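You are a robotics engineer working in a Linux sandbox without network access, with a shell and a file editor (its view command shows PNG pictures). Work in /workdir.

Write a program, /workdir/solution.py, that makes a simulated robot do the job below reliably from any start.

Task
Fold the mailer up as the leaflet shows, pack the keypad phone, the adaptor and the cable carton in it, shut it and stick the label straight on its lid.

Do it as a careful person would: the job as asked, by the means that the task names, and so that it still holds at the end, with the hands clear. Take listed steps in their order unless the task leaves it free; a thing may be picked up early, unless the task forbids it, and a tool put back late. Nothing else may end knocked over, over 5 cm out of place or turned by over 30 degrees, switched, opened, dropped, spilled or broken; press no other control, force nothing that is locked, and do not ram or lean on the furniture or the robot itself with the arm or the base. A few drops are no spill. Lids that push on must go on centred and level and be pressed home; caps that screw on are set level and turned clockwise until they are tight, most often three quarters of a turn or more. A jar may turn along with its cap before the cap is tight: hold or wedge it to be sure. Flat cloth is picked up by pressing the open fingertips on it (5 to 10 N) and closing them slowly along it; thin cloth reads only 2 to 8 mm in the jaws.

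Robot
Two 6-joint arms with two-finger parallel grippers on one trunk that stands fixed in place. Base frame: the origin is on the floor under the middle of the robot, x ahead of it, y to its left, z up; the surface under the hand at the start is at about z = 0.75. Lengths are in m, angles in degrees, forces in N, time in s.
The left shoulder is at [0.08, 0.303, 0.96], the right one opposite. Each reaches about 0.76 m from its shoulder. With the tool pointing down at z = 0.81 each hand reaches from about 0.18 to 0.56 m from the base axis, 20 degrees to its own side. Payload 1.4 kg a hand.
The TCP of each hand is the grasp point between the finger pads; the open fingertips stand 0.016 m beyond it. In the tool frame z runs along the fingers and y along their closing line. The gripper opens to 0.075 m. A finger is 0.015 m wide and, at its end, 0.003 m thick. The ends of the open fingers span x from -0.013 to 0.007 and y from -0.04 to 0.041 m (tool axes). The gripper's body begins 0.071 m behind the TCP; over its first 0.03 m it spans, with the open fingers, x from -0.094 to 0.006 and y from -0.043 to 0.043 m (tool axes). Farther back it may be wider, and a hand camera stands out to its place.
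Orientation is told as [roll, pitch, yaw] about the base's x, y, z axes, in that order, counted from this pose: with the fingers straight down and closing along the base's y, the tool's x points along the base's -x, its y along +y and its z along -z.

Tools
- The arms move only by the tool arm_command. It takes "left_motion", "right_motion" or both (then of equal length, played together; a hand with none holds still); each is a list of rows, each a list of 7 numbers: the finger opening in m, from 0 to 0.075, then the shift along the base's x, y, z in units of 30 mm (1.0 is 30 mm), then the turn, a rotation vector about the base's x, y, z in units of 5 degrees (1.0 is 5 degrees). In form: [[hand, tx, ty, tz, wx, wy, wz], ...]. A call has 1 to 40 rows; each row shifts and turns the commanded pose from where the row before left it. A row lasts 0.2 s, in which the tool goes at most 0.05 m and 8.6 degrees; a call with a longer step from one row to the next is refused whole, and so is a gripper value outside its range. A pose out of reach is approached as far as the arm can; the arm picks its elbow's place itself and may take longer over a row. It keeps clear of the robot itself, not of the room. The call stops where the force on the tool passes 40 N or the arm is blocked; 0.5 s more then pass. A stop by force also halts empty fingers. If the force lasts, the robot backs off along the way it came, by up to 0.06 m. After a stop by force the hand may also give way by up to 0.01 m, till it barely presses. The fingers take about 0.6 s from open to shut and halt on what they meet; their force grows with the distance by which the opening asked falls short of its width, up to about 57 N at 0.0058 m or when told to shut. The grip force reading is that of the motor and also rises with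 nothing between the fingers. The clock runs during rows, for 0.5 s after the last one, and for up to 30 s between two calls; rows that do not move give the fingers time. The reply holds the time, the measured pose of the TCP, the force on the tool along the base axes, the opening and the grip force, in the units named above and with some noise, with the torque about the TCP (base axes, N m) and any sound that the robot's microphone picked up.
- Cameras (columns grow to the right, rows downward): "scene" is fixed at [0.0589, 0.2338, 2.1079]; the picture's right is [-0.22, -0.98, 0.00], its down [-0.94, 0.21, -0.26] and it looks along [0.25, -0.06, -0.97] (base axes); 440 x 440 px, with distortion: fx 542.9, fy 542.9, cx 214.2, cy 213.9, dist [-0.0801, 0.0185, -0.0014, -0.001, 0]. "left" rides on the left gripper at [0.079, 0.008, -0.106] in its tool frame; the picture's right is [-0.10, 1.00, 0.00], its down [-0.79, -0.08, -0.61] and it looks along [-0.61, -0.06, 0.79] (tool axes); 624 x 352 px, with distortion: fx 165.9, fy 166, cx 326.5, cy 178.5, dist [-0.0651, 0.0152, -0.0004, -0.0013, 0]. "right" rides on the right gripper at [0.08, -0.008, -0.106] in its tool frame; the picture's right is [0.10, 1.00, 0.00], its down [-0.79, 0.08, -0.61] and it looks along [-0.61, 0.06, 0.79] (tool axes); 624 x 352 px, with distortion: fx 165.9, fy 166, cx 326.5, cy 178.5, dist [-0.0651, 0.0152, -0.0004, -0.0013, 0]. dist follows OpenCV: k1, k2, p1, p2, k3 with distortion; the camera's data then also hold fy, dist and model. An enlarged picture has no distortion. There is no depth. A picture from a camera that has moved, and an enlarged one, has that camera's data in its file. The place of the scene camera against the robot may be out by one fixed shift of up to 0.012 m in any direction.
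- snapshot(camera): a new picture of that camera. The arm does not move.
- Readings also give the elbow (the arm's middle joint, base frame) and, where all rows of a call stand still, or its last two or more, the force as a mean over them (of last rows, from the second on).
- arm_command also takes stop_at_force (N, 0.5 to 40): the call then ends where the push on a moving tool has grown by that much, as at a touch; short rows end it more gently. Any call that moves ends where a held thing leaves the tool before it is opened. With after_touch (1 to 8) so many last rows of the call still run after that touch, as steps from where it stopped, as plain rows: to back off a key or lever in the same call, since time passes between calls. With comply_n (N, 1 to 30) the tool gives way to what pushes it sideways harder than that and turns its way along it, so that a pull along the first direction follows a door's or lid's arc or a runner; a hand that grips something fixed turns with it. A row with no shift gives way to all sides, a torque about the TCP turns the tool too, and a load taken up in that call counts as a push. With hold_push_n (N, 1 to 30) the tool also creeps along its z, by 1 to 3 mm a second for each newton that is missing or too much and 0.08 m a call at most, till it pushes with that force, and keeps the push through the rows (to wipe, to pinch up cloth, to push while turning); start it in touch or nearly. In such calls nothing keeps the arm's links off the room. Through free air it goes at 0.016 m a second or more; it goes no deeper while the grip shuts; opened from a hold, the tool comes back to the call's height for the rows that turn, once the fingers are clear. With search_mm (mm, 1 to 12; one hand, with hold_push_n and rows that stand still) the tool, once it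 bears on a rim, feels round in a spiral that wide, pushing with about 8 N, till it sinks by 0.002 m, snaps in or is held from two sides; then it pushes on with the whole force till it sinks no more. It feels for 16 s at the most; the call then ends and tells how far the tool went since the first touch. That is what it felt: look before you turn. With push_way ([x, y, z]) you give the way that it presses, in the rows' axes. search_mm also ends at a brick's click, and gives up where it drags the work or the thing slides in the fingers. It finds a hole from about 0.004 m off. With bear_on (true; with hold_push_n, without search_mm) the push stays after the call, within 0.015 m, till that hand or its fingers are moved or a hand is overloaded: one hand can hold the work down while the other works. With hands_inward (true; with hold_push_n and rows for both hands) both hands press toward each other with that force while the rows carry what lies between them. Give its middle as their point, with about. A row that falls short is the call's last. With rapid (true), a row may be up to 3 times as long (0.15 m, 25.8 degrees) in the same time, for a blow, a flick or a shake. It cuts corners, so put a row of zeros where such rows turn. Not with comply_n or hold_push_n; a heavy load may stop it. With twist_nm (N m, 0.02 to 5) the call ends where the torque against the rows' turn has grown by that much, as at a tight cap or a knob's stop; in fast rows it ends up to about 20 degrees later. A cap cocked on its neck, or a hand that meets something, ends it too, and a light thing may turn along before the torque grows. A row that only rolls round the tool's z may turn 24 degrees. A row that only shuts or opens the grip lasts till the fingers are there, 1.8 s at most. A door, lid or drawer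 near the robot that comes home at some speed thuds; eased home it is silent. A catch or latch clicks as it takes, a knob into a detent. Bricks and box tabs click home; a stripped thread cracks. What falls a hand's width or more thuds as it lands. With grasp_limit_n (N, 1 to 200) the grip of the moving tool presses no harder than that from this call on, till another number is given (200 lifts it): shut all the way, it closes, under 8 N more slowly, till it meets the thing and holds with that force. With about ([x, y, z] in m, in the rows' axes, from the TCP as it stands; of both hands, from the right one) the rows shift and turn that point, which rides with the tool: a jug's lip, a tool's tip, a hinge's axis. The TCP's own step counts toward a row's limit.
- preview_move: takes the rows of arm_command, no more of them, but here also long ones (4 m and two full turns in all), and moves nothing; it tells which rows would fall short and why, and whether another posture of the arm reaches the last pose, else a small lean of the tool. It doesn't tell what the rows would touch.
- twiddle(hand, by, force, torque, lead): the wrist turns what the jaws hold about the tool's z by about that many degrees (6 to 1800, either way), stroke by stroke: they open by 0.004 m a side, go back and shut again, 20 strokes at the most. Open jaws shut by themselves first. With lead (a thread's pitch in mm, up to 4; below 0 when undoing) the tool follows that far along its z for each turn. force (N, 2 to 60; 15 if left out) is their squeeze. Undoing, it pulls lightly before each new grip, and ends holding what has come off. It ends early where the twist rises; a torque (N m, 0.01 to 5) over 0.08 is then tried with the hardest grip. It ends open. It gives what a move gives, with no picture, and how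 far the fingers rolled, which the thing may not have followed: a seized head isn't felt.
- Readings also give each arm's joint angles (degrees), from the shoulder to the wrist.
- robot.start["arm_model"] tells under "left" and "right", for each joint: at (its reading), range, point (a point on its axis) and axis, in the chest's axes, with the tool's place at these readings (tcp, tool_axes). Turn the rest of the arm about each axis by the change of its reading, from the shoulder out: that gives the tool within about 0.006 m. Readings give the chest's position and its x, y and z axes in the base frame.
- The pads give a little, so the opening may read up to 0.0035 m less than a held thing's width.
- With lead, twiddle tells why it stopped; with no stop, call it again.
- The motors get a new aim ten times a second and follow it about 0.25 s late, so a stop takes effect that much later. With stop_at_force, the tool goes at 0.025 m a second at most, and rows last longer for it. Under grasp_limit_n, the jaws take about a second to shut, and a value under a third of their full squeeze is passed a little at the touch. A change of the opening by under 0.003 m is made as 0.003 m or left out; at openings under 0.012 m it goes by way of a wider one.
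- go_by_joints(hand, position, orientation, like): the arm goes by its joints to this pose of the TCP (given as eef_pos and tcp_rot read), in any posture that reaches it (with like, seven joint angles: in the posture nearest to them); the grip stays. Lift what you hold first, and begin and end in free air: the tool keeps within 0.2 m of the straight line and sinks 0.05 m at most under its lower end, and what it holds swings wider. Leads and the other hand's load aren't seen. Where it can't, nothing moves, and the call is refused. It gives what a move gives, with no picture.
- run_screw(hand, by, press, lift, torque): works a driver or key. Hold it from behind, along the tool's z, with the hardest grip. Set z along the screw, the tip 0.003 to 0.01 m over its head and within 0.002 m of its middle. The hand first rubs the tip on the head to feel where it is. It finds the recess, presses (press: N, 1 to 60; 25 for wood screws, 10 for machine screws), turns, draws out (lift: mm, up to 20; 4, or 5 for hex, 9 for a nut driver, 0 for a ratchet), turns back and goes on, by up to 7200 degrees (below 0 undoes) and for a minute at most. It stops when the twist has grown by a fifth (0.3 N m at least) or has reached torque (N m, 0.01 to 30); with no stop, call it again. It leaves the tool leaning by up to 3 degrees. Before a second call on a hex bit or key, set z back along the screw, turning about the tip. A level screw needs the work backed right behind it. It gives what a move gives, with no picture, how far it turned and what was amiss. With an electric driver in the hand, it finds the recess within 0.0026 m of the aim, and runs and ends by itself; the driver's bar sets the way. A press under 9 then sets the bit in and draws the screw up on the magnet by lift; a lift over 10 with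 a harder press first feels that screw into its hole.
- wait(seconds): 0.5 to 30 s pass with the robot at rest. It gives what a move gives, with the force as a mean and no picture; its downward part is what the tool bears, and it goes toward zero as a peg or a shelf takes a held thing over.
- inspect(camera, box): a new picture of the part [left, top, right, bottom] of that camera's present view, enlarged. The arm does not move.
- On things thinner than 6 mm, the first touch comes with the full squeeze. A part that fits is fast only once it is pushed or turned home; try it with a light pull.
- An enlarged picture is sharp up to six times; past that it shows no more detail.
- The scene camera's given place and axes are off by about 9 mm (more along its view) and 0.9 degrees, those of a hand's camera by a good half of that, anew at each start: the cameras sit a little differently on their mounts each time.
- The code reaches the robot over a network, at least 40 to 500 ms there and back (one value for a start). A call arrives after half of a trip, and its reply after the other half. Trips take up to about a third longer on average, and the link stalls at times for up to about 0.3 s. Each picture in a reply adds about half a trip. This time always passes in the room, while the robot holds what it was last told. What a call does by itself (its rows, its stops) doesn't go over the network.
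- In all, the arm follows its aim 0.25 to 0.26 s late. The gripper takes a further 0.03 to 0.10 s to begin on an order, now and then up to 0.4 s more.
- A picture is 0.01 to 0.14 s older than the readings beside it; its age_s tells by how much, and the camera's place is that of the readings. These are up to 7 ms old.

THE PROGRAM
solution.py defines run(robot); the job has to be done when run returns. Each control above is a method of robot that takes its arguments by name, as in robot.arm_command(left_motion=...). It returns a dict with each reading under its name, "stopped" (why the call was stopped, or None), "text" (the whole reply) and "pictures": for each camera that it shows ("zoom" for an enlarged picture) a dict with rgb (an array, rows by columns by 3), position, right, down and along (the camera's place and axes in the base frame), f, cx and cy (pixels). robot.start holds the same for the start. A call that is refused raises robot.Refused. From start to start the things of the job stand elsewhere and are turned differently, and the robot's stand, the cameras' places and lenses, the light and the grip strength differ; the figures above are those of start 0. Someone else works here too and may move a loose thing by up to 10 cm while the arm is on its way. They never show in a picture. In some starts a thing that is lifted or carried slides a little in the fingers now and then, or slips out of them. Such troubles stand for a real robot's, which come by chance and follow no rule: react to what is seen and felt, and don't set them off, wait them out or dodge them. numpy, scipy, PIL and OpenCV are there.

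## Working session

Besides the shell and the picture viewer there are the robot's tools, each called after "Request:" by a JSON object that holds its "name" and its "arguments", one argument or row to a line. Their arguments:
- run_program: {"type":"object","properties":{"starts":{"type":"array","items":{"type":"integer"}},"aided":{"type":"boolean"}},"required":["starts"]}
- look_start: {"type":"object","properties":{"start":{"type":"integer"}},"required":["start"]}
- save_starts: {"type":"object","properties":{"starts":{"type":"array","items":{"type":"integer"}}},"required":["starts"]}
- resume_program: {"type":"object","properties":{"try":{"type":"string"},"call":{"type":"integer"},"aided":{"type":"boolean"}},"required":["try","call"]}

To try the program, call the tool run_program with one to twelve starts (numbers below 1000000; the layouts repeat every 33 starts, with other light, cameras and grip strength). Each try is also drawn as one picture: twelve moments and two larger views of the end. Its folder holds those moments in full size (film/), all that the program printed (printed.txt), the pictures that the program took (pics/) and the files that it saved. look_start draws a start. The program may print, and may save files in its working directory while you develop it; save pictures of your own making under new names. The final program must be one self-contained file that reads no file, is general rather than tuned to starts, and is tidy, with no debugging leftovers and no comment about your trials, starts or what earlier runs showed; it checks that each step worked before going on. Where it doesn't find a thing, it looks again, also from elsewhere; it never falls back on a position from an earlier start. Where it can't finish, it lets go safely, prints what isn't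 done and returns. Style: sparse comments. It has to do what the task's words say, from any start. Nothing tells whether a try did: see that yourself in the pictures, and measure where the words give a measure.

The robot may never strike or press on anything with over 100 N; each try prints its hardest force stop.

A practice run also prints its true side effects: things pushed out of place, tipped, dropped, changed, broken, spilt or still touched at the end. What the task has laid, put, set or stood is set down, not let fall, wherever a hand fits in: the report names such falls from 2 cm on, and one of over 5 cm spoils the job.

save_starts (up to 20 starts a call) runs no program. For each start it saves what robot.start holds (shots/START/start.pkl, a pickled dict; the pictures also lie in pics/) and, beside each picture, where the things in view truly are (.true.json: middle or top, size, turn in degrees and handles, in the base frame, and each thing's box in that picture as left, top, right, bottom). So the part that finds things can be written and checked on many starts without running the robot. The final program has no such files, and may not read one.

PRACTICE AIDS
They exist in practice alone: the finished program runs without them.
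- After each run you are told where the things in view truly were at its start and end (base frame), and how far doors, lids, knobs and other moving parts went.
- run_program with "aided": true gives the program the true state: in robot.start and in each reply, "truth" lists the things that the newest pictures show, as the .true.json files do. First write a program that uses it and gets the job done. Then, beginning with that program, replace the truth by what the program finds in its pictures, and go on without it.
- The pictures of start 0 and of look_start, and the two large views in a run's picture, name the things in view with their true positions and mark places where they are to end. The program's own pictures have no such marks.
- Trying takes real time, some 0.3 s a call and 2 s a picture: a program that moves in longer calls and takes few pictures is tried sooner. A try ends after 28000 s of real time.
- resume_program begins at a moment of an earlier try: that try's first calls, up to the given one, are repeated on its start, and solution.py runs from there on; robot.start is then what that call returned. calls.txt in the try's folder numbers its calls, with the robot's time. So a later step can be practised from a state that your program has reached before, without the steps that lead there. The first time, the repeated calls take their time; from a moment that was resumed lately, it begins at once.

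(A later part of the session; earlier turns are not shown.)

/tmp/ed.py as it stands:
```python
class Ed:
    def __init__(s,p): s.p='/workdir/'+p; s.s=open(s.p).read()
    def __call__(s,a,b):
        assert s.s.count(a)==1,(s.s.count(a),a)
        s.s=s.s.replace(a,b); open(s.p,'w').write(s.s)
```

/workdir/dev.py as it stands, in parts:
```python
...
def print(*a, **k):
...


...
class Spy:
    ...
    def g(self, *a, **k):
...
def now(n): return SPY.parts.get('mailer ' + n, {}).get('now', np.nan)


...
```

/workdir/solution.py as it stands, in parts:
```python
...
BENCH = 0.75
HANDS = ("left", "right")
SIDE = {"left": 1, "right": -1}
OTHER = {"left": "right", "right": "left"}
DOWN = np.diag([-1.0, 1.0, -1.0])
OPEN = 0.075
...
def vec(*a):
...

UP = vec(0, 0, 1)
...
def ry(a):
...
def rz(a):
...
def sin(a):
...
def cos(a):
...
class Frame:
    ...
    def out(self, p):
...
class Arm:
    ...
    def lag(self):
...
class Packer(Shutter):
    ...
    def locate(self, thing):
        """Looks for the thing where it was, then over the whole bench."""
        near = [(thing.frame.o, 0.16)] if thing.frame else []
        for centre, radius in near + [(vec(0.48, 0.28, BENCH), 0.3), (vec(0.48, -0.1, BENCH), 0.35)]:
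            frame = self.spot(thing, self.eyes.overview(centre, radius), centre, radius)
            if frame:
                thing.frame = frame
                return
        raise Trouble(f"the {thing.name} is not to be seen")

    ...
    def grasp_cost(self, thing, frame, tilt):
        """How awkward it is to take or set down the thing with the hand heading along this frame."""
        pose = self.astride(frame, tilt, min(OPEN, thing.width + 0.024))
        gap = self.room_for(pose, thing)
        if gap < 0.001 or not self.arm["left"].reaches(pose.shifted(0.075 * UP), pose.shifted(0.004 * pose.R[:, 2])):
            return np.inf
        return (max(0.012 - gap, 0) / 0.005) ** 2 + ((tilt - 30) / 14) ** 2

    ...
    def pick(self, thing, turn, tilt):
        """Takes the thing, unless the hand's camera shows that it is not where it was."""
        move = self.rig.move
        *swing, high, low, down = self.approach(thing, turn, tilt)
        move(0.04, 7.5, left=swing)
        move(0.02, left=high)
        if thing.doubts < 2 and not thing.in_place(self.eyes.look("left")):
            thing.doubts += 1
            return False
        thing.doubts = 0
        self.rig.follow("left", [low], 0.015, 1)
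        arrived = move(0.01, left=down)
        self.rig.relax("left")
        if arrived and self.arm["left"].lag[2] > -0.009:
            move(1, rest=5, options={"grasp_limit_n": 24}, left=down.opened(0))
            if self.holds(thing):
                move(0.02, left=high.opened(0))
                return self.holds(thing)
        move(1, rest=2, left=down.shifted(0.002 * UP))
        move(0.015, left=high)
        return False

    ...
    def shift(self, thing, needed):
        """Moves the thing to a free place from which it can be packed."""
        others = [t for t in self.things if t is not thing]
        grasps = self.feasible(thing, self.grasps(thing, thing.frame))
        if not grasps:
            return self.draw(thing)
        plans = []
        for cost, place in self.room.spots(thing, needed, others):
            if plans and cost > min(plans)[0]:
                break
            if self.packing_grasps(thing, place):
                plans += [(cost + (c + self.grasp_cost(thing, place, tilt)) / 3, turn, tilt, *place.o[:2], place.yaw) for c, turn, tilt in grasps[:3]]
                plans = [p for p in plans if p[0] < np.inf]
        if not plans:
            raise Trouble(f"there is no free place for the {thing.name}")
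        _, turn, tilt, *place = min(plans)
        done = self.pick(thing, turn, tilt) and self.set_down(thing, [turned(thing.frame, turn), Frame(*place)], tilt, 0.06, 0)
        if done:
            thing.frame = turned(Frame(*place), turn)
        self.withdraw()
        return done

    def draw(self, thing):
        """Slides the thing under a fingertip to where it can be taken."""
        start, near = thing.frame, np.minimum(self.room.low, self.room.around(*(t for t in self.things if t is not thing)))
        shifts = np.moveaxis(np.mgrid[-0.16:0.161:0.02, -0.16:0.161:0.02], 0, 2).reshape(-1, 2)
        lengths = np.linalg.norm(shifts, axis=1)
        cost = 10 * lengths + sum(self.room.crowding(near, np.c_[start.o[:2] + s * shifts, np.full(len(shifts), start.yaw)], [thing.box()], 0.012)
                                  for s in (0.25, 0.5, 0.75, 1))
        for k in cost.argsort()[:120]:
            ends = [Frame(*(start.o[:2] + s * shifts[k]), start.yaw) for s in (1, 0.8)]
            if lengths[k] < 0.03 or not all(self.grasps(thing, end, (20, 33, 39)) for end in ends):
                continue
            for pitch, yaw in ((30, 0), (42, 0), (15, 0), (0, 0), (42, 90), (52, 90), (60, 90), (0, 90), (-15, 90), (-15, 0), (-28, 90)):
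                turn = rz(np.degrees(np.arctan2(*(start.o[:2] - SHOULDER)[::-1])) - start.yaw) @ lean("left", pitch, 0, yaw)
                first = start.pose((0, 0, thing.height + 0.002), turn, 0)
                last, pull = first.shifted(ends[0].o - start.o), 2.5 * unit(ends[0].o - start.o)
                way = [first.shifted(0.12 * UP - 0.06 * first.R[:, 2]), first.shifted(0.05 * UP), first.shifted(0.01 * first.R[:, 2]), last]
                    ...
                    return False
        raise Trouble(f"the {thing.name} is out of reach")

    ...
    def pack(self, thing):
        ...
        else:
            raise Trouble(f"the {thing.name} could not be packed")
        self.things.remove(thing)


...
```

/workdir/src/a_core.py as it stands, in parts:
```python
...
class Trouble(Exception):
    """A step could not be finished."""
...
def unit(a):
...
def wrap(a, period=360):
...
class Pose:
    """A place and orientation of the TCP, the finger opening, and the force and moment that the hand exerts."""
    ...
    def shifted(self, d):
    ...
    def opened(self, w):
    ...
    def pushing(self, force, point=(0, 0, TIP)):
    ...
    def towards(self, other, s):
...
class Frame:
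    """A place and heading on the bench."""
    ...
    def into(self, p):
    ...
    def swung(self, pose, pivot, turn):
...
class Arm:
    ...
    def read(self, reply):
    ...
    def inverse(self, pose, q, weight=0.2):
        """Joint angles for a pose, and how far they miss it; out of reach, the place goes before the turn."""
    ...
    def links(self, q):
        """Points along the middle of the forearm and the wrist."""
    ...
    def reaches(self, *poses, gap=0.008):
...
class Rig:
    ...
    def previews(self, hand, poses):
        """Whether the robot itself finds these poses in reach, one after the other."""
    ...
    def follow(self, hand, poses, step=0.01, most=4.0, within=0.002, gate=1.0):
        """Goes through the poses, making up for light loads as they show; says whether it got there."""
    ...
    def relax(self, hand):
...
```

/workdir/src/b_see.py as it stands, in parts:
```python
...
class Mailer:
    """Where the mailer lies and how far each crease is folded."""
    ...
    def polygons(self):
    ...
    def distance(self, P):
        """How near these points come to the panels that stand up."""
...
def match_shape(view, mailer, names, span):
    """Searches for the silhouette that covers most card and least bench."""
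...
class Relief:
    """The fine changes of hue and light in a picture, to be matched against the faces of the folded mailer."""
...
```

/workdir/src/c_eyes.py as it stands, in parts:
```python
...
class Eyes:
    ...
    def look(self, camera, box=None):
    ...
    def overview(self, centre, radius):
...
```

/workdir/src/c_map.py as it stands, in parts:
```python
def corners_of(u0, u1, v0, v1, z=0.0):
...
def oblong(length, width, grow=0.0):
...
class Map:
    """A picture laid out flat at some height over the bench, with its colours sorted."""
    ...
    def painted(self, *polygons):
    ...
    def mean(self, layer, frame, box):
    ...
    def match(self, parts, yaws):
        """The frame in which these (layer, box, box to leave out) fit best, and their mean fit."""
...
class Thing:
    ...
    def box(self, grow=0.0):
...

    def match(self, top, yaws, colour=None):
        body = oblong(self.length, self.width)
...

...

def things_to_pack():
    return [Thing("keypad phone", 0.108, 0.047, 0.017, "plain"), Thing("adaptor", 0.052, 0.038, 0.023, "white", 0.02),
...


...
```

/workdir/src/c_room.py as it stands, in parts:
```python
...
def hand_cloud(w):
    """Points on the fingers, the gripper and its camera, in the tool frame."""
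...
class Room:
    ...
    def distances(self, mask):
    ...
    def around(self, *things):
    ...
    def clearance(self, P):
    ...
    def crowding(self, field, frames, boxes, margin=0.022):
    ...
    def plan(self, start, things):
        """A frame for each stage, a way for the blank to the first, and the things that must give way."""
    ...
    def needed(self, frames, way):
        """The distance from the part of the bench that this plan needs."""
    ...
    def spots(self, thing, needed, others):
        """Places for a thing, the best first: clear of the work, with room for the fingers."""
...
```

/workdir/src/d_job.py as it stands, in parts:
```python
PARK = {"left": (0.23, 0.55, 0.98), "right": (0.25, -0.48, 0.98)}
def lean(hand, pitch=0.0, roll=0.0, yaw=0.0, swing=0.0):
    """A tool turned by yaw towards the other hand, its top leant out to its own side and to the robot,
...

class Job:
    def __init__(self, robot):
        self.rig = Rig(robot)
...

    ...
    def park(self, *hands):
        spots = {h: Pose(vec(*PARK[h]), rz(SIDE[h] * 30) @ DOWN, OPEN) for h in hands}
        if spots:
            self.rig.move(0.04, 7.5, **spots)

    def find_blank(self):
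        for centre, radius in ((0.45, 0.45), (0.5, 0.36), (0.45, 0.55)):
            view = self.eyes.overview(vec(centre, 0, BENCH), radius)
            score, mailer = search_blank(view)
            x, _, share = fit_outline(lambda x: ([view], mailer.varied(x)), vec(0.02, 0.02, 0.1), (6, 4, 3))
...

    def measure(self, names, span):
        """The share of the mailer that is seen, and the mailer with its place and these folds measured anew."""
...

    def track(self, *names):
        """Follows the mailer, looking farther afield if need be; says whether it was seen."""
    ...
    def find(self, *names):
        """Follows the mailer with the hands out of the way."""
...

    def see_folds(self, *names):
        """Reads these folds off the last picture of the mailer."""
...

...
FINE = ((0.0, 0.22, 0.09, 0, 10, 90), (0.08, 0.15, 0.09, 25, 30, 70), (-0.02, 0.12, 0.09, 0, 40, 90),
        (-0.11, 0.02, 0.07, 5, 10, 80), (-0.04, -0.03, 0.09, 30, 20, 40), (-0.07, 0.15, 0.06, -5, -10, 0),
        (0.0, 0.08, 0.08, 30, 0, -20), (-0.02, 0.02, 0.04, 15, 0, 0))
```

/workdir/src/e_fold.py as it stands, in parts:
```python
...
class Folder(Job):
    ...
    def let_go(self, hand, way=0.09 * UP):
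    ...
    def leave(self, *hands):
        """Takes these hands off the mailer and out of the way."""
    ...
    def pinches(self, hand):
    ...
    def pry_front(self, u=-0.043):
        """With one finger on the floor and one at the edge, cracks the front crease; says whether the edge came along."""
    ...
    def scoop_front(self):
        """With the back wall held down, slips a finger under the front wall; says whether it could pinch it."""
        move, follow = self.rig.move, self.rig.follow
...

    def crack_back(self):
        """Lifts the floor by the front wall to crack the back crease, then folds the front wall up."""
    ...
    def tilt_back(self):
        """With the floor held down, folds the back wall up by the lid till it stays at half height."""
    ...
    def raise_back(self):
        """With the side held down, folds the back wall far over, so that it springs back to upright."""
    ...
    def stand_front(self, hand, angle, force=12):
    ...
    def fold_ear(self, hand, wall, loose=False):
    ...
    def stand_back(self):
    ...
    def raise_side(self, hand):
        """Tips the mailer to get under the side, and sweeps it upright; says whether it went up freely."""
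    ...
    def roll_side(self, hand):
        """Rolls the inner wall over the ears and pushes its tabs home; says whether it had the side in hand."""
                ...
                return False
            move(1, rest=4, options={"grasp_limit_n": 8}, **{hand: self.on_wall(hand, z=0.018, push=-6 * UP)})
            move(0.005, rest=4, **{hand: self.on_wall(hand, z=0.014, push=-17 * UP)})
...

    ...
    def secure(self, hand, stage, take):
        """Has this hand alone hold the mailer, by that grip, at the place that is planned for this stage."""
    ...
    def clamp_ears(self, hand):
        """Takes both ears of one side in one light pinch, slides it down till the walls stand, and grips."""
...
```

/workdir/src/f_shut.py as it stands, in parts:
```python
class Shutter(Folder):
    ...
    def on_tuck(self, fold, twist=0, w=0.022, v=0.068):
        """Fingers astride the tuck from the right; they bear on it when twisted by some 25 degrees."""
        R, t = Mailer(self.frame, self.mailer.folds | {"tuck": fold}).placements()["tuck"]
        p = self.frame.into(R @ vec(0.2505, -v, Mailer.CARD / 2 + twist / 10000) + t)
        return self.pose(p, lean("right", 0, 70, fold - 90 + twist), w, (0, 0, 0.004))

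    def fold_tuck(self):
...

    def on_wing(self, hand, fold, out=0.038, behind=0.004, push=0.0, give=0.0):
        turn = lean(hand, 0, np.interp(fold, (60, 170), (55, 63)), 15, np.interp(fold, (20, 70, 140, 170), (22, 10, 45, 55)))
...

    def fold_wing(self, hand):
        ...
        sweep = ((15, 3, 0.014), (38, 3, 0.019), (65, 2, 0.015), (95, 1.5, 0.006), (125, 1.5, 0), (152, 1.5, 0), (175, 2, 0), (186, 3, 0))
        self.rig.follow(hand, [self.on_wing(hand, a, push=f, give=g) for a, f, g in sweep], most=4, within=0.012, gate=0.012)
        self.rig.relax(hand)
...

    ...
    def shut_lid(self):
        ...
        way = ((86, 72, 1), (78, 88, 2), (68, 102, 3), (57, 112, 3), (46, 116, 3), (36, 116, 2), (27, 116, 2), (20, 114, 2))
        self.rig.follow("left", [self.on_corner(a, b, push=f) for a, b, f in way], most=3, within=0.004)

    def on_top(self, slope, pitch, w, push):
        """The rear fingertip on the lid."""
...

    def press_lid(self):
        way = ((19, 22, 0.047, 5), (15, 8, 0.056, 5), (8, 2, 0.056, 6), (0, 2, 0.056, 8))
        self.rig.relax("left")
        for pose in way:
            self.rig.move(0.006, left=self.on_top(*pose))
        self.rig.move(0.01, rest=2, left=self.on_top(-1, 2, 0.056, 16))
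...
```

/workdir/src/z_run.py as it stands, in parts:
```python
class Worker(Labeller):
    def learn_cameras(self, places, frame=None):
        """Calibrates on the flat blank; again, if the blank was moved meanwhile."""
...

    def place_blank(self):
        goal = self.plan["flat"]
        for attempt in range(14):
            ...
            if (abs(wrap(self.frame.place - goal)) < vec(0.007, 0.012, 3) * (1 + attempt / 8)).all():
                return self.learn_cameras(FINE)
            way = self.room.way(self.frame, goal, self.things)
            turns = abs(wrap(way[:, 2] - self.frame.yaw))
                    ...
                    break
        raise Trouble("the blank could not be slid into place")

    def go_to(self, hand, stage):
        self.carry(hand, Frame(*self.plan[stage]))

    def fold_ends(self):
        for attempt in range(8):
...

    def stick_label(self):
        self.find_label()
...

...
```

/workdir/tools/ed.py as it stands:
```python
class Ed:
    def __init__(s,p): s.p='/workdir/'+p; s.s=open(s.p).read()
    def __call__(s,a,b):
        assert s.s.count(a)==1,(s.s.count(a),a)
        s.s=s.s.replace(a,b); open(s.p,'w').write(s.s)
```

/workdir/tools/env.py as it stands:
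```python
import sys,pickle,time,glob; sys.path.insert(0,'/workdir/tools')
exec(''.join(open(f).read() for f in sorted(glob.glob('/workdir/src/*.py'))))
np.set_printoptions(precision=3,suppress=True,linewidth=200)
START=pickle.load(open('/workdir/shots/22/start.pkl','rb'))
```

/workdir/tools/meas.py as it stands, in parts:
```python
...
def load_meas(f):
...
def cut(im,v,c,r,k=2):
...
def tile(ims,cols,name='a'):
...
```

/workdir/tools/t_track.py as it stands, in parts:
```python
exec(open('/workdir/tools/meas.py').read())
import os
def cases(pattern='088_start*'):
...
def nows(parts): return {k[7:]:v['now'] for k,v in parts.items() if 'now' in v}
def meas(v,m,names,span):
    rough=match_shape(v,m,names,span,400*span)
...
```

```bash
cd /workdir && grep -n -E "spot |in_place|pick |set_down|\.pack " runs/088_start8/log.txt runs/088_start22/log.txt | cut -c1-170; grep -h "#### fold_right_side" -A1 runs/088_*/log.txt | grep "m\[" | cut -c1-150
```

```text
runs/088_start8/log.txt:5:   .spot keypad phone (0.414 0.264 24) [-4 -3  8] 1 t0
runs/088_start8/log.txt:6:   .spot adaptor (0.641 0.259 244) [15 -2 11] 2 t0
runs/088_start8/log.txt:7:   .spot cable carton (0.729 0.128 -78) [ 1 -4  9] 2 t0
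runs/088_start8/log.txt:12:   .spot keypad phone (0.414 0.263 24) [-3 -1  8] 1 t0
runs/088_start8/log.txt:21:   .in_place True
runs/088_start8/log.txt:26:   .pick True keypad phone (0, 27) w46
runs/088_start8/log.txt:27:36 set_down+2 L[-12 280 62] F[-3 -2 -1] w46 g24 m[0 -3 1] 0 
runs/088_start8/log.txt:30:39 set_down+6 L[-7 282 10] F[0 0 4] w46 g23 m[0 -3 1] 0 
runs/088_start8/log.txt:31:40 set_down+9 L[-8 282 10] F[0 0 0] w56 m[0 -3 1] 0 
runs/088_start8/log.txt:32:41 set_down+10 L[-9 281 63] F[-1 0 -1] w56 m[0 -3 1] 0 
runs/088_start8/log.txt:33:   .set_down True keypad phone (0.540 0.310 -15) [-1 -4  8] 0 t0
runs/088_start8/log.txt:299:   .spot keypad phone (0.540 0.307 -14) [-2 -2  8] -1 t0
runs/088_start8/log.txt:308:   .in_place True
runs/088_start8/log.txt:314:   .pick True keypad phone (0, 27) w47
runs/088_start8/log.txt:315:333 set_down+2 L[-1 1 93] F[-3 3 -2] w47 g24 m[3 -2 1] -0 bw=89 fw=89 lfe=90 liw=96 low=90 lwt=83 rwt=84
runs/088_start8/log.txt:320:337 set_down+6 L[10 -5 9] F[0 0 1] w47 g23 m[4 -4 2] -0 bw=88 fw=89 lbe=90 lfe=90 liw=96 low=90 lwt=83 rbe=90 riw=95 row=90
runs/088_start8/log.txt:321:338 set_down+9 L[10 -5 9] F[1 -1 1] w56 m[4 -4 3] -0 t1 bw=88 fw=89 lbe=90 lfe=90 liw=96 low=90 lwt=83 rbe=90 riw=95 row=90
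runs/088_start8/log.txt:322:339 set_down+10 L[3 1 93] F[-1 0 -1] w57 m[-3 -1 1] -0 bw=89 fw=89 lbe=90 liw=96 low=90 lwt=83 l=-2 rwt=84
runs/088_start8/log.txt:323:   .set_down True keypad phone (0.416 0.019 -92) [ 3  1 11] -1 t0
runs/088_start8/log.txt:326:   .pack keypad phone [ 6 -2 11] -91 t0
runs/088_start8/log.txt:327:   .spot adaptor (0.641 0.258 246) [14 -3 11] 0 t0
runs/088_start8/log.txt:335:   .spot adaptor (0.605 0.259 244) [13 -2 11] 2 t0
runs/088_start8/log.txt:341:   .in_place True
runs/088_start8/log.txt:349:   .pick True adaptor (180, 39) w38
runs/088_start8/log.txt:350:366 set_down+2 L[17 -28 95] F[-2 3 0] w38 g20 m[-63 -116 1] 50 bw=91 lbe=90 liw=96 lwt=83 l=3 rbe=90 rwt=84
runs/088_start8/log.txt:355:371 set_down+6 L[19 -61 60] F[-5 0 18] w38 g22 m[-51 -120 1] 31 bw=91 lbe=90 lfe=90 liw=93 llwg=12 low=90 lwt=86 l=39 rbe=90 rwt=84
runs/088_start8/log.txt:356:372 set_down+9 L[25 -55 55] F[-1 -1 6] w48 m[-42 -120 1] 26 bw=91 fw=90 lbe=90 lfe=90 liw=92 llwg=4 low=90 lwt=87 l=45 rbe=90
runs/088_start8/log.txt:357:373 set_down+10 L[17 -33 95] F[0 0 -1] w48 m[-53 -118 1] 31 bw=91 lbe=90 lfe=90 liw=92 low=90 lwt=87 l=22
runs/088_start8/log.txt:358:   .set_down True adaptor (0.430 -0.013 -2) [  8 -28  36] 74 t90
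runs/088_start8/log.txt:361:   .pack adaptor [97 12 36] 43 t90
runs/088_start8/log.txt:362:   .spot cable carton (0.729 0.127 -76) [ 0 -4  9] 0 t0
runs/088_start22/log.txt:5:   .spot keypad phone (0.396 0.304 76) [  2 -11   8] -1 t0
runs/088_start22/log.txt:6:   .spot adaptor (0.537 0.208 6) [19 -6 11] 0 t0
runs/088_start22/log.txt:7:   .spot cable carton (0.671 0.135 76) [ -3 -10   9] 0 t0
runs/088_start22/log.txt:270:   .spot keypad phone (0.394 0.305 76) [  1 -13   8] -1 t0
runs/088_start22/log.txt:279:   .in_place True
runs/088_start22/log.txt:287:   .pick True keypad phone (0, 27) w47
runs/088_start22/log.txt:288:307 set_down+2 L[0 0 92] F[-4 2 -2] w47 g22 m[16 -3 1] -0 bw=89 fw=89 lfe=90 liw=95 low=90 lwt=84 rwt=83
runs/088_start22/log.txt:293:311 set_down+6 L[10 -5 9] F[0 0 1] w47 g21 m[16 -3 2] -0 bw=88 fw=89 lbe=90 lfe=90 liw=95 low=90 lwt=84 rbe=90 riw=96 row=90
runs/088_start22/log.txt:294:312 set_down+9 L[8 -5 8] F[2 0 1] w57 m[15 -3 2] -0 t1 bw=88 fw=89 lbe=90 lfe=90 liw=95 low=90 lwt=84 rbe=90 riw=96 row=90
runs/088_start22/log.txt:295:313 set_down+10 L[1 1 90] F[1 -1 -1] w57 m[8 0 1] -0 bw=89 fw=89 lbe=90 liw=95 low=90 lwt=84 l=-2 riw=96 rwt=83
runs/088_start22/log.txt:296:   .set_down True keypad phone (0.411 -0.031 -90) [ 9 11 11] -1 t0
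runs/088_start22/log.txt:299:   .pack keypad phone [ 5 -8 11] 89 t0
runs/088_start22/log.txt:300:   .spot adaptor (0.536 0.208 6) [20 -6 11] 0 t0
runs/088_start22/log.txt:307:   .in_place True
runs/088_start22/log.txt:312:   .pick True adaptor (0, 27) w38
runs/088_start22/log.txt:313:329 set_down+2 L[-7 -30 93] F[-2 2 -1] w38 g20 m[8 0 1] -0 bw=89 fw=89 rbe=90 rfe=90 riw=96 row=90 rwt=83
runs/088_start22/log.txt:318:334 set_down+6 L[-2 -32 25] F[0 0 1] w38 g20 m[8 0 1] -0 bw=89 fw=89 liw=95 rbe=90 rfe=90 riw=96 row=90 rwt=83
runs/088_start22/log.txt:319:335 set_down+9 L[-4 -32 23] F[0 0 2] w47 m[8 0 1] -0 bw=89 fw=89 liw=95 rbe=90 rfe=90 riw=96 row=90 rwt=83
runs/088_start22/log.txt:320:336 set_down+10 L[-4 -30 89] F[0 1 -1] w47 m[8 0 1] -0 bw=89 fw=89 rbe=90 rfe=90 riw=96 row=90 rwt=83
runs/088_start22/log.txt:321:   .set_down True adaptor (0.406 -0.062 0) [22 -4 31] -1 t0
runs/088_start22/log.txt:324:   .pack adaptor [ 11 -35  31] -1 t0
runs/088_start22/log.txt:325:   .spot cable carton (0.668 0.135 76) [ -3 -12   9] 0 t0
347 #### m[8 -3 1] 0 
366 #### m[11 -4 1] 0 
316 #### m[1 5 1] 1 
289 #### m[15 -3 1] -0 rfe=90 rwt=83
306 #### m[7 -13 1] 0 
317 #### m[3 -2 1] -0 
```

```bash
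cd /workdir && cat tools/data.py tools/t_pack.py | head -80; ls shots | tr '\n' ' '
```

```text
exec(open('/workdir/tools/opt.py').read())
DATA={f.split('start')[1].split('/')[0]:pickle.load(open(f,'rb')) for f in sorted(glob.glob('/workdir/runs/079_*/data.pkl'))}
def tile(ims,cols,name='a'):
    ims=list(ims)
    while len(ims)%cols: ims.append(ims[0]*0)
    cv2.imwrite(f'/workdir/view/{name}.png',np.vstack([np.hstack(ims[i:i+cols]) for i in range(0,len(ims),cols)]))
exec(open('/workdir/tools/t_room.py').read()); 
_argv=sys.argv; sys.argv=['x']; exec(open('/workdir/tools/dry.py').read().split("exec(open('/workdir/tools/opt.py').read())")[1]); sys.argv=_argv
import json
def truth(s):
    T={}
    for f in glob.glob(f'/workdir/shots/{s}/pics/*.true.json'):
        d=json.load(open(f)); d=d if isinstance(d,list) else d.get('things',d)
        for t in d: T[t['name']]=t
    return T
Packer.pick=lambda s,t,a,b:(print('     pick',t.name[:3],a,b,end=' '),True)[1]
Packer.locate=lambda s,t:True
Packer.holds=lambda s,t:True
for k,d in DATA.items():
    v,m,T,L,out=setup(d); t0=time.time(); room=Room(v,m,T,L); c,frames,way,moved=room.plan(m.frame,T)
    j=object.__new__(Packer); j.__dict__.update(job().__dict__); j.room=room; j.things=T; j.mailer=m; j.park(*HANDS)
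    print(k,*['%s %.2f %.2f %.0f'%(t.name[:3],*t.frame.o[:2],t.frame.yaw) for t in T])
    need=room.needed(frames,way)
    try:
        for t in moved:
            for i in range(3):
                r=j.shift(t,need); print('  -> shift' if r else '  -> draw',t.name[:3],t.frame.o[:2],round(t.frame.yaw),'%.1fs'%(time.time()-t0))
                if r: break
        j.mailer=Mailer(Frame(.41,-.02,0),TRAY); del LOG[:]
        for t in list(T): j.pack(t); print(' packed from',t.frame.o[:2],'miss %.0f'%(1000*max(l[4] for l in LOG)),'%.1fs'%(time.time()-t0)); del LOG[:]
    except Trouble as e: print('TROUBLE',e)
0 1 10 11 12 13 14 15 16 17 18 19 2 20 21 22 23 24 25 26 27 28 29 3 30 31 32 4 5 6 7 8 9 
```

```bash
cd /workdir && cp src/g_pack.py /tmp/g_pack_old.py && cat > src/g_pack.py <<'EOF'


SHOULDER = vec(0.06, 0.3)
# where each thing goes in the tray: u, v, the height of what it lies on, and the heading of the hand
BERTHS = {"keypad phone": (0.006, 0, 0.003, -90), "adaptor": (0.005, -0.031, 0.02, 0), "cable carton": (0.005, 0.031, 0.02, 0)}


def turned(frame, turn, along=0.0):
    return Frame(*frame.out((along, 0, 0))[:2], frame.yaw + turn)


def bearing(frame):
    return np.degrees(np.arctan2(*(frame.o[:2] - SHOULDER)[::-1]))


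def halfway(a, b):
    """The frame between two others, with the left wrist turned the way that it can go."""
    return Frame(*(a.o + b.o)[:2] / 2, np.mean([bearing(f) + wrap(f.yaw - bearing(f)) for f in (a, b)]))


class Packer(Shutter):
    def others(self, thing):
        return [other for other in self.things if other is not thing]

    def locate(self, thing):
        """Looks for the thing where it was, then over the whole bench, then by its size alone."""
        regions = [(thing.frame.o, 0.16)] if thing.frame else []
        regions += [(vec(0.48, 0.28, BENCH), 0.3), (vec(0.48, -0.1, BENCH), 0.35)]
        for colour, hands in ((thing.colour, ()), ("cold", ("left",))):
            for view, centre, radius in self.views(regions, hands):
                score, frame = thing.search(view, centre, radius, colour, self.others(thing))
                if score > 0.78:
                    thing.frame = frame
                    return
        raise Trouble(f"the {thing.name} is not to be seen")

    def astride(self, frame, tilt, w, z=0.0):
        return frame.pose((0, 0, z + 0.005), ry(-tilt), w)

    def gap(self, pose, q, cloud):
        """How near the left arm, and these points that ride on its hand, come to the mailer and the room."""
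        P = cloud @ pose.R.T + pose.p
        return min(self.room.clearance(P), self.mailer.distance(P), self.mailer.distance(self.arm["left"].links(q)) - 0.038)

    def room_for(self, pose, thing):
        """How near the arm comes to anything but this thing."""
        arm, cloud = self.arm["left"], hand_cloud(pose.w)
        gaps = [self.gap(pose, arm.inverse(pose, arm.q)[0], cloud)]
        for other in self.others(thing):
            u0, u1, v0, v1 = other.box()
            u, v, z = other.frame.into(cloud @ pose.R.T + pose.p).T
            gaps.append(np.max([u0 - u, u - u1, v0 - v, v - v1, z - other.height], 0).min())
        return min(gaps)

    def travel(self, *turns, cloud=hand_cloud(OPEN)):
        """Takes the left hand to the last of these poses, turning through the others, round the open lid."""
        arm, goal = self.arm["left"], turns[-1]
        turns, best = (arm.aim, *turns), (np.inf, None)
        height = max(arm.aim.p[2], goal.p[2]) - BENCH
        near, far = self.frame.out([(-0.02, 0.26, height), (0.12, 0.33, height)])
        for detour, timing in itertools.product(((), (near,), (far,), (near, far), (far, near)), (1, 0.5, 2)):
            corners = np.array([arm.aim.p, *detour, goal.p])
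            run = np.r_[0, np.linalg.norm(np.diff(corners, axis=0), axis=1).cumsum()]
            way, q, cost = [], arm.q, 3 * run[-1]
            for s in np.arange(1, 13) / 12:
                k, part = divmod(0.9999 * s ** timing * (len(turns) - 1), 1)
                p = [np.interp(s * run[-1], run, axis) for axis in corners.T] + 0.015 * sin(180 * s) * UP
                way.append(Pose(p, turns[int(k)].towards(turns[int(k) + 1], part).R, goal.w))
                q, miss = arm.inverse(way[-1], q)
                cost += (max(0.025 - self.gap(way[-1], q, cloud), 0) / 0.01) ** 2 + (miss / 0.01) ** 2
                if cost > best[0]:
                    break
            else:
                best = cost, way
        for _ in range(2):
            if self.rig.move(0.04, 7.5, left=best[1]):
                return True
            best = None, goal
        return False

    def withdraw(self):
        self.rig.move(0.03, options={"grasp_limit_n": 200}, left=self.arm["left"].aim.shifted(0.03 * UP))
        self.travel(parked("left"))

    def grasp_cost(self, thing, frame, tilt):
        """How awkward it is to take or set down the thing with the hand heading along this frame."""
        pose = self.astride(frame, tilt, min(OPEN, thing.width + 0.024))
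        high = pose.shifted(0.075 * UP)
        if not self.arm["left"].reaches(high, pose.shifted(0.004 * pose.R[:, 2])):
            return np.inf
        gap = min(self.room_for(pose, thing), self.room_for(high, thing))
        return (max(0.012 - gap, 0) / 0.005) ** 2 + ((tilt - 32) / 14) ** 2 if gap > 0.002 else np.inf

    def grasps(self, thing, frame, tilts=(-10, 0, 10, 20, 27, 33, 39, 44)):
        found = [(self.grasp_cost(thing, turned(frame, turn), tilt), turn, tilt) for turn in (0, 180) for tilt in tilts]
        return sorted(g for g in found if g[0] < np.inf)

    def packing_grasps(self, thing, frame):
        return self.grasps(thing, frame, (5, 15, 27, 33, 39, 44) if BERTHS[thing.name][3] else (27, 33, 39, 44))

    def approach(self, thing, turn, tilt):
        frame, w = turned(thing.frame, turn), min(OPEN, thing.width + 0.024)
        first = halfway(Frame(*PARK["left"][:2], 30), frame)
        return [self.astride(first, tilt, w, 0.13)] + [self.astride(frame, tilt, w, z) for z in (0.1, 0.065, 0.03, 0)]

    def feasible(self, thing, grasps):
        return [g for g in grasps[:6] if self.rig.previews("left", self.approach(thing, *g[1:]))]

    def holds(self, thing):
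        return 0.014 < self.arm["left"].reading.w < thing.width + 0.008

    def pick(self, thing, turn, tilt):
        """Takes the thing, unless the hand's camera shows that it is not where it was."""
        move = self.rig.move
        *swing, high, low, down = self.approach(thing, turn, tilt)
        self.travel(*swing)
        move(0.02, left=high)
        if thing.doubts < 2 and not thing.in_place(self.eyes.look("left")):
            thing.doubts += 1
            return False
        thing.doubts = 0
        self.rig.follow("left", [low], 0.015, 1)
        arrived = move(0.01, left=down)
        self.rig.relax("left")
        if arrived and self.arm["left"].lag[2] > -0.009:
            move(1, rest=5, options={"grasp_limit_n": 24}, left=down.opened(0))
            if self.holds(thing):
                move(0.02, left=high.opened(0))
            if self.holds(thing):
                return True
        move(0.01, rest=2, left=self.arm["left"].aim.opened(down.w).shifted(0.002 * UP))
        move(0.015, left=high)
        return False

    def bring(self, thing, taken, tilt, frame, goal):
        """Carries the thing from the frame in which it was taken to a pose that heads along this other one."""
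        down = self.astride(taken, tilt, 0)
        load = (thing.frame.out(corners_of(*thing.box())) - down.p) @ down.R
        cloud = np.r_[hand_cloud(thing.width), np.linspace(load, np.roll(load, 1, 0), 6).reshape(-1, 3)]
        return self.travel(self.astride(halfway(taken, frame), tilt, 0), goal, cloud=cloud) and self.holds(thing)

    def set_down(self, thing, low, rise):
        """Lowers the thing to this pose and lets go; says whether it was in hand till then."""
        move = self.rig.move
        self.rig.follow("left", [low.shifted(0.8 * rise)], 0.015, 1)
        move(0.012, left=low.shifted(-0.003 * UP))
        self.rig.relax("left")
        held, free = self.holds(thing), low.opened(max(self.arm["left"].reading.w, thing.width) + 0.009)
        move(1, rest=2, left=free.shifted(-0.001 * UP))
        move(0.015, left=free.shifted(rise))
        return held

    def shift(self, thing, needed):
        """Moves the thing to a free place from which it can be packed; says whether it is there now."""
        grasps, plans = self.feasible(thing, self.grasps(thing, thing.frame)), []
        if not grasps:
            self.draw(thing)
            return False
        for cost, place in self.room.spots(thing, needed, self.others(thing)):
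            if plans and cost > min(plans)[0]:
                break
            if self.packing_grasps(thing, place):
                plans += [(cost + (c + self.grasp_cost(thing, place, tilt)) / 3, turn, tilt, *place.place) for c, turn, tilt in grasps[:3]]
                plans = [p for p in plans if p[0] < np.inf]
        if not plans:
            raise Trouble(f"there is no free place for the {thing.name}")
        _, turn, tilt, *place = min(plans)
        place, rise = Frame(*place), 0.06 * UP
        low = self.astride(place, tilt, 0)
        done = (self.pick(thing, turn, tilt) and self.bring(thing, turned(thing.frame, turn), tilt, place, low.shifted(rise))
                and self.set_down(thing, low, rise))
        if done:
            thing.frame = turned(place, turn)
        self.withdraw()
        return done

    def draw(self, thing):
        """Slides the thing under a fingertip to where it can be taken."""
        start, near = thing.frame, np.minimum(self.room.low, self.room.around(*self.others(thing)))
        near = np.minimum(near, self.room.distances(self.room.top.painted(*self.mailer.polygons().values())))
        shifts = np.moveaxis(np.mgrid[-0.24:0.07:0.03, -0.15:0.25:0.03], 0, 2).reshape(-1, 2)
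        lengths = np.linalg.norm(shifts, axis=1)
        cost = 10 * lengths + sum(self.room.crowding(near, start.place + s * np.c_[shifts, 0 * lengths], [thing.box()], 0.012)
                                  for s in np.linspace(0.15, 1, 6))
        for k in cost.argsort():
            ends = [Frame(*(start.o[:2] + s * shifts[k]), start.yaw) for s in (1, 0.88)]
            if lengths[k] < 0.02 or not all(self.grasps(thing, end, (20, 33, 42)) for end in ends):
                continue
            for pitch, yaw in ((30, 0), (42, 0), (15, 0), (0, 0), (42, 90), (52, 90), (60, 90), (0, 90), (-15, 90), (-15, 0), (-28, 90)):
                first = start.pose((0, 0, thing.height + 0.002), rz(bearing(start) - start.yaw) @ lean("left", pitch, 0, yaw), 0)
                last, pull = first.shifted(ends[0].o - start.o), 2.5 * unit(ends[0].o - start.o)
                way = [first.shifted(0.1 * UP - 0.06 * first.R[:, 2]), first.shifted(0.05 * UP), first.shifted(0.01 * first.R[:, 2]), last]
                if (self.arm["left"].reaches(*way[1:]) and min(self.room_for(first.towards(last, s), thing) for s in (0, 0.3, 0.6, 1)) > 0.004
                        and self.rig.previews("left", way)):
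                    self.travel(way[0])
                    self.rig.follow("left", [way[1], first.shifted(0.012 * UP)], 0.02, 1)
                    self.rig.move(0.01, left=[first, first.pushing(-4 * UP), first.pushing(pull - 4 * UP), last.pushing(pull - 4 * UP), last.pushing(-3 * UP)])
                    self.let_go("left", 0.06 * UP)
                    self.withdraw()
                    thing.frame = ends[0]
                    return
        raise Trouble(f"the {thing.name} is out of reach")

    def in_tray(self, thing):
        return (abs(self.frame.into(thing.frame.o)[:2]) < (0.05, 0.085)).all()

    def berth(self, thing, turn, tilt):
        """The frame of the thing's place in the tray, and the poses beside the tray, over that place and down in it."""
        u, v, z, heading = BERTHS[thing.name]
        frame = turned(Frame(*self.frame.out((u, v, 0))[:2], self.frame.yaw + heading), 0, -cos(turn) * thing.pins / 2)
        low = self.frame.swung(self.astride(frame, tilt, 0, z), (u - 0.025, 0, z), ry(-9 if heading else min(0, tilt - 33)))
        return frame, *(low.shifted(self.frame.R @ (-0.014, aside, 0.088 - z)) for aside in (0.22 - v, 0)), low

    def lay_in(self, thing, turn, tilt):
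        frame, beside, _, _ = self.berth(thing, turn, tilt)
        if not self.bring(thing, turned(thing.frame, turn), tilt, frame, beside):
            return False
        self.track()
        _, beside, over, low = self.berth(thing, turn, tilt)
        done = self.rig.move(0.03, left=[beside, over]) and self.holds(thing) and self.set_down(thing, low, over.p - low.p)
        self.rig.move(0.03, left=beside.opened(self.arm["left"].aim.w))
        return done

    def pack(self, thing):
        for _ in range(7):
            self.find()
            self.locate(thing)
            if self.in_tray(thing):
                break
            grasps = self.feasible(thing, self.packing_grasps(thing, thing.frame))
            if not grasps:
                self.shift(thing, self.room.needed({"pack": self.frame.place}, []))
                continue
            done = self.pick(thing, *grasps[0][1:]) and self.lay_in(thing, *grasps[0][1:])
            self.withdraw()
            if done:
                break
        else:
            raise Trouble(f"the {thing.name} could not be packed")
        self.things.remove(thing)
EOF
cat > /tmp/e2.py <<'EOF'
exec(open('/workdir/tools/ed.py').read()); r=Ed('src/d_job.py')
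r('''class Job:
''','''def parked(hand):
    return Pose(vec(*PARK[hand]), rz(SIDE[hand] * 30) @ DOWN, OPEN)


class Job:
''')
r('''        spots = {h: Pose(vec(*PARK[h]), rz(SIDE[h] * 30) @ DOWN, OPEN) for h in hands}
        if spots:
            self.rig.move(0.04, 7.5, **spots)

    def find_blank(self):
        for centre, radius in ((0.45, 0.45), (0.5, 0.36), (0.45, 0.55)):
            view = self.eyes.overview(vec(centre, 0, BENCH), radius)
''','''        away = {h: parked(h) for h in hands if np.linalg.norm(self.arm[h].aim.p - PARK[h]) > 0.002}
        if away:
            self.rig.move(0.04, 7.5, **away)

    def views(self, regions, hands):
        """Pictures of these round regions of the bench, and then of the bench as these hands see it."""
        for centre, radius in regions:
            yield self.eyes.overview(centre, radius), centre, radius
        for hand, (x, y, yaw) in itertools.product(hands, ((0.36, 0.38, 0), (0.3, 0.3, -35))):
            self.rig.move(0.04, 7.5, **{hand: Pose(vec(x, SIDE[hand] * y, 1.02), rz(SIDE[hand] * yaw) @ DOWN, OPEN)})
            view = self.eyes.look(hand)
            self.park(hand)
            yield view, vec(0.48, SIDE[hand] * 0.25, BENCH), 0.3

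    def find_blank(self):
        for view, _, _ in self.views([(vec(x, 0, BENCH), radius) for x, radius in ((0.45, 0.45), (0.5, 0.36), (0.45, 0.55))], HANDS):
''')
r=Ed('src/c_map.py')
a=r.s.index('    def match(self, top, yaws, colour=None):'); b=r.s.index('def things_to_pack')
r(r.s[a:b],'''    def match(self, top, yaws, colour, others=()):
        body, taken = oblong(self.length, self.width), top.painted(*(t.frame.out(corners_of(*t.box())) for t in others if t.frame))
        layer = getattr(top, colour) * (~taken if colour == "cold" else 1)
        return top.match([(layer, body, None), (top.warm, oblong(self.length, self.width, 0.014), body)], yaws)

    def search(self, view, centre, radius, colour, others):
        """How well the thing fits in at best, and its frame there, which points to the end with the pins."""
        score, rough = self.match(Map(view, centre, radius, 0.004, self.height / 2), range(-90, 90, 10), colour, others)
        top = Map(view, rough.o, 0.09, 0.0015, self.height / 2)
        fine, frame = self.match(top, rough.yaw + np.arange(-12, 13, 2), colour, others)
        beyond = (self.length / 2 + 0.008, self.length / 2 + 0.018, -0.013, 0.013)
        return max(score, fine), min((Frame(*frame.o[:2], frame.yaw + turn) for turn in (0, 180)), key=lambda f: top.mean(top.warm, f, beyond))

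    def in_place(self, view):
        score, frame = self.match(Map(view, self.frame.o, 0.11, 0.003, self.height / 2), self.frame.yaw + np.arange(-24, 25, 6), "cold")
        return score > 0.72 and frame.near(self.frame, 0.022, 15)


''')
EOF
python3 /tmp/e2.py
```

```text
(no output)
```

```bash
cd /workdir && cat > /tmp/t_lid.py <<'EOF'
exec(open('/workdir/tools/meas.py').read())
exec(open('/workdir/tools/t_track.py').read().split('def meas(')[0].split('\n',1)[1])
ims=[]
for s,n,stage,f in list(cases())+list(cases('087_start*')):
    if stage not in('shut',): continue
    v,m,names,span,parts=load_meas(f)
    if span>.05: continue
    R=Relief(v); N=nows(parts); m.folds['back']=91
    out=[]
    for lid in (90,75,60,45,30,15,0):
        h=Mailer(m.frame,m.folds|dict(lid=lid,tuck=90 if lid>70 else 66))
        mm,share=R.match(match_shape(v,h,(),.03),('lid',)); out.append('%.0f:%.2f'%(mm.folds['lid'],share))
        if lid==90: ims.append(cut(draw(v,mm),v,m.frame.o,170))
    print(s,n,out,{k:round(N.get(k,-99)) for k in ('lid','back wall','tuck flap','lid tuck','left lid wing','right lid wing')})
tile(ims,3); print(list(N))
EOF
python3 /tmp/t_lid.py
```

```text
10 501 ['88:0.12', '75:0.16', '59:0.04', '45:0.09', '25:0.09', '12:0.10', '2:0.09'] {'lid': 75, 'back wall': 91, 'tuck flap': 101, 'lid tuck': -99, 'left lid wing': -17, 'right lid wing': -28}
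12 527 ['91:0.34', '76:0.29', '61:0.30', '46:0.26', '33:0.19', '12:0.19', '-1:0.07'] {'lid': 91, 'back wall': 91, 'tuck flap': 88, 'lid tuck': -99, 'left lid wing': 90, 'right lid wing': 94}
131 493 ['90:0.42', '77:0.32', '61:0.32', '46:0.19', '29:0.25', '17:0.18', '5:0.26'] {'lid': 92, 'back wall': 91, 'tuck flap': 88, 'lid tuck': -99, 'left lid wing': 93, 'right lid wing': 90}
3 478 ['90:0.02', '78:0.02', '63:0.02', '45:0.03', '26:0.03', '16:0.02', '5:0.02'] {'lid': 33, 'back wall': 91, 'tuck flap': 1, 'lid tuck': -99, 'left lid wing': -1, 'right lid wing': -1}
['right inner wall', 'right wall top', 'left outer wall', 'left front ear', 'front wall', 'left wall top', 'left back ear', 'back wall', 'left inner wall', 'right outer wall', 'right front ear', 'left lid wing', 'lid', 'right back ear', 'right lid wing', 'tuck flap']
```

```bash
cd /workdir && cat > /tmp/e3.py <<'EOF'
exec(open('/workdir/tools/ed.py').read()); r=Ed('src/d_job.py')
a=r.s.index('    def measure(self, names, span):'); b=r.s.index('    def see_folds(')
r(r.s[a:b],'''    def measure(self, names, span, variants=({},)):
        """The share of the mailer that is seen, and the best fitting variant with its place and these folds measured."""
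        view = self.eyes.overview(self.frame.out((0.02, 0, 0.03)), 0.24 + span)
        relief, free = Relief(view), tuple(dict.fromkeys(("lid" if self.mailer.folds["right outer"] else "back", *names)))
        rough = [match_shape(view, Mailer(self.frame, self.mailer.folds | folds), names, span) for folds in variants]
        mailer, share = max((relief.match(mailer, free) for mailer in rough), key=lambda found: found[1])
        return share, mailer, relief

    def track(self, *names, variants=({},)):
        """Follows the mailer, looking farther afield if need be; says whether it was seen."""
        found = self.measure(names, 0.03, variants)
        if found[0] < 0.24:
            found = max(found, self.measure(names, 0.12, variants), key=lambda found: found[0])
        share, mailer, self.relief = found
        if share > 0.15:
            self.mailer = mailer
        return share > 0.15

    def find(self, *names):
        """Follows the mailer with the hands out of the way."""
        self.park(*HANDS)
        if not (self.track(*names) or self.track("back", "lid", *names)):
            raise Trouble("the mailer is not to be seen")

''')
r=Ed('src/f_shut.py')
r('R @ vec(0.2505, -v,','R @ vec(0.2565, -v,')
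r('lean("right", 0, 70, fold - 90 + twist)','lean("right", 0, 66, fold - 90 + twist)')
r('''        move = self.rig.move
        move(0.04, 7.5, right=self.on_tuck(0, 15, 0.05, 0.14).shifted(0.02 * UP))
        self.rig.follow("right", [self.on_tuck(0, 15, 0.05, 0.105)], 0.02, 0)
        move(0.015, right=[self.on_tuck(0, 15, 0.04), self.on_tuck(0, 25)])
        self.rig.follow("right", [self.on_tuck(a, 32) for a in (20, 42, 64, 85, 105, 122)], most=2, within=0.005)
''','''        move, start = self.rig.move, max(0, self.mailer.folds["tuck"])
        move(0.04, 7.5, right=self.on_tuck(start, 15, 0.05, 0.14).shifted(0.02 * UP))
        self.rig.follow("right", [self.on_tuck(start, 15, 0.05, 0.105)], 0.02, 0)
        move(0.015, right=[self.on_tuck(start, 15, 0.04), self.on_tuck(start, 25)])
        self.rig.follow("right", [self.on_tuck(a, 32) for a in (20, 42, 64, 85, 105, 122) if a > start], most=2, within=0.012)
''')
r('def on_wing(self, hand, fold, out=0.038,','def on_wing(self, hand, fold, out=0.035,')
r('''        move = self.rig.move
        move(0.04, 7.5, **{hand: self.on_wing(hand, 0, 0.085, 0.02).shifted(0.03 * UP)})
        move(0.02, **{hand: self.on_wing(hand, 0, 0.04, 0.03)})
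''','''        move, start = self.rig.move, max(0, self.mailer.folds[f"{hand} wing"] - 15)
        move(0.04, 7.5, **{hand: self.on_wing(hand, start, 0.085, 0.02).shifted(0.03 * UP)})
        move(0.02, **{hand: self.on_wing(hand, start, 0.038, 0.03)})
''')
r('for a, f, g in sweep], most=4','for a, f, g in sweep if a > start + 10], most=4')
r('for a, b, f in way], most=3','for a, b, f in way if a < slope], most=3')
r('''    def press_lid(self):
        way = ((19, 22, 0.047, 5), (15, 8, 0.056, 5), (8, 2, 0.056, 6), (0, 2, 0.056, 8))
''','''    def press_lid(self):
        way = ((19, 22, 0.047, 5), (15, 8, 0.056, 5), (8, 2, 0.056, 6), (0, 2, 0.056, 8))
        if self.arm["left"].aim.w == OPEN:
            self.rig.move(0.04, 7.5, left=self.on_top(30, 22, 0.047, 0).shifted(0.04 * UP))
''')
r=Ed('src/z_run.py')
a=r.s.index('    def go_to(self, hand, stage):'); b=r.s.index('    def stick_label(')
r(r.s[a:b],'''    def lift_front(self):
        for attempt in range(8):
            lifted = self.mailer.folds["front"] > 30
            if not lifted:
                if self.mailer.folds["back"] < 10 and not self.frame.near(Frame(*self.plan["flat"]), 0.03, 9):
                    self.park(*HANDS)
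                    self.slide_blank()
                lifted = self.pry_front()
                self.track()
            if lifted or attempt % 2:
                if self.scoop_front():
                    return
                self.find("front")
        raise Trouble("the front wall could not be lifted")

    def fold_ends(self):
        for _ in range(4):
            if self.mailer.folds["back"] < 40:
                self.lift_front()
                self.crack_back()
                self.tilt_back()
            self.raise_back()
            self.find("back", "front")
            if self.mailer.folds["back"] > 65:
                return
        raise Trouble("the back wall could not be folded up")

    def fold_ears(self, hand):
        ears = {wall: f"{hand} {wall} ear" for wall in ("back", "front")}
        for _ in range(2):
            limp = [wall for wall, name in ears.items() if self.mailer.folds[name] < 72]
            for wall in limp:
                self.fold_ear(hand, wall, loose=hand == "left")
            if limp:
                self.park(hand)
                self.track("back")
                self.see_folds(*ears.values())
        self.mailer.folds |= dict.fromkeys(ears.values(), 88)

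    def set_walls(self):
        """Stands both end walls just short of upright, and leaves the left hand holding them so."""
        for attempt in range(8):
            if self.mailer.folds["back"] < 72 - 2 * attempt:
                self.stand_back()
            else:
                self.stand_front("right", 87)
                self.clamp_ears("left")
                if self.pinches("left") and abs(self.mailer.folds["back"] - 86) < 2.5 + attempt / 3:
                    return self.leave("right")
                self.leave("left")
            self.track("back")
        raise Trouble("the end walls do not stand")

    def fold_left_ears(self):
        self.secure("right", "ears", self.take_front)
        self.fold_ears("left")
        self.set_walls()

    def fold_right_ears(self):
        self.fold_ears("right")

    def fold_left_side(self):
        for attempt in range(4):
            if attempt:
                self.leave(*HANDS)
                self.find("back", "front")
                self.secure("right", "ears", self.take_front)
                self.set_walls()
            self.secure("right", "left", self.take_ears)
            if abs(self.mailer.folds["back"] - 86) < 3.5 + attempt and self.raise_side("left") and self.roll_side("left"):
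                return
        raise Trouble("the left side could not be rolled in")

    def fold_right_side(self):
        for _ in range(3):
            self.secure("left", "right", self.take_ears)
            if self.raise_side("right") and self.roll_side("right"):
                self.mailer.folds |= {"front": 89, "back": 89}
                return
            self.leave("right")
        raise Trouble("the right side could not be rolled in")

    def pack_all(self):
        self.secure("left", "pack", self.take_ears)
        self.leave("left")
        for thing in list(self.things):
            self.pack(thing)
        self.find()

    def fold_flaps(self):
        least = {"tuck": 45, "right wing": 82, "left wing": 82}
        for _ in range(4):
            limp = [name for name in least if self.mailer.folds[name] < least[name]]
            if not limp:
                return
            for name in limp:
                hand = "left" if name == "left wing" else "right"
                if not self.pinches(OTHER[hand]):
                    self.leave(hand)
                self.secure(OTHER[hand], "shut", self.hold_front)
                self.fold_tuck() if name == "tuck" else self.fold_wing(hand)
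                self.park(hand)
            self.leave(*HANDS)
            self.find()
            self.see_folds(*least)
        if min(self.mailer.folds[name] - least[name] for name in least) < -10:
            raise Trouble("the flaps of the lid do not stay folded")

    def shut(self):
        for _ in range(4):
            if self.mailer.folds["lid"] < 20:
                self.fold_flaps()
            if self.mailer.folds["lid"] < 62:
                self.shut_lid()
            self.press_lid()
            self.park("left")
            self.mailer.folds["back"] = 91
            if not self.track(variants=[{"lid": a, "tuck": 90 if a > 60 else 66} for a in range(90, -1, -18)]):
                break
            if self.mailer.folds["lid"] > 84:
                return
            self.see_folds("tuck", "left wing", "right wing")
        raise Trouble("the lid could not be shut")

''')
r('''    def place_blank(self):
        goal''','''    def slide_blank(self):
        goal''')
r('''                return self.learn_cameras(FINE)
''','''                return
''')
r('''        raise Trouble("the blank could not be slid into place")
''','''        raise Trouble("the blank could not be slid into place")

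    def place_blank(self):
        self.slide_blank()
        self.learn_cameras(FINE)
''')
EOF
python3 /tmp/e3.py; ls runs/088_start6/pics | tail -5; python3 - <<'EOF'
import cv2,glob,numpy as np
fs=sorted(glob.glob('/workdir/runs/088_start6/pics/*.png'))[-2:]
cv2.imwrite('/workdir/view/a.png',np.hstack([cv2.resize(cv2.imread(f),(600,600)) for f in fs]))
EOF
```

```text
020_zoom.png
022_zoom.json
022_zoom.png
023_zoom.json
023_zoom.png
```

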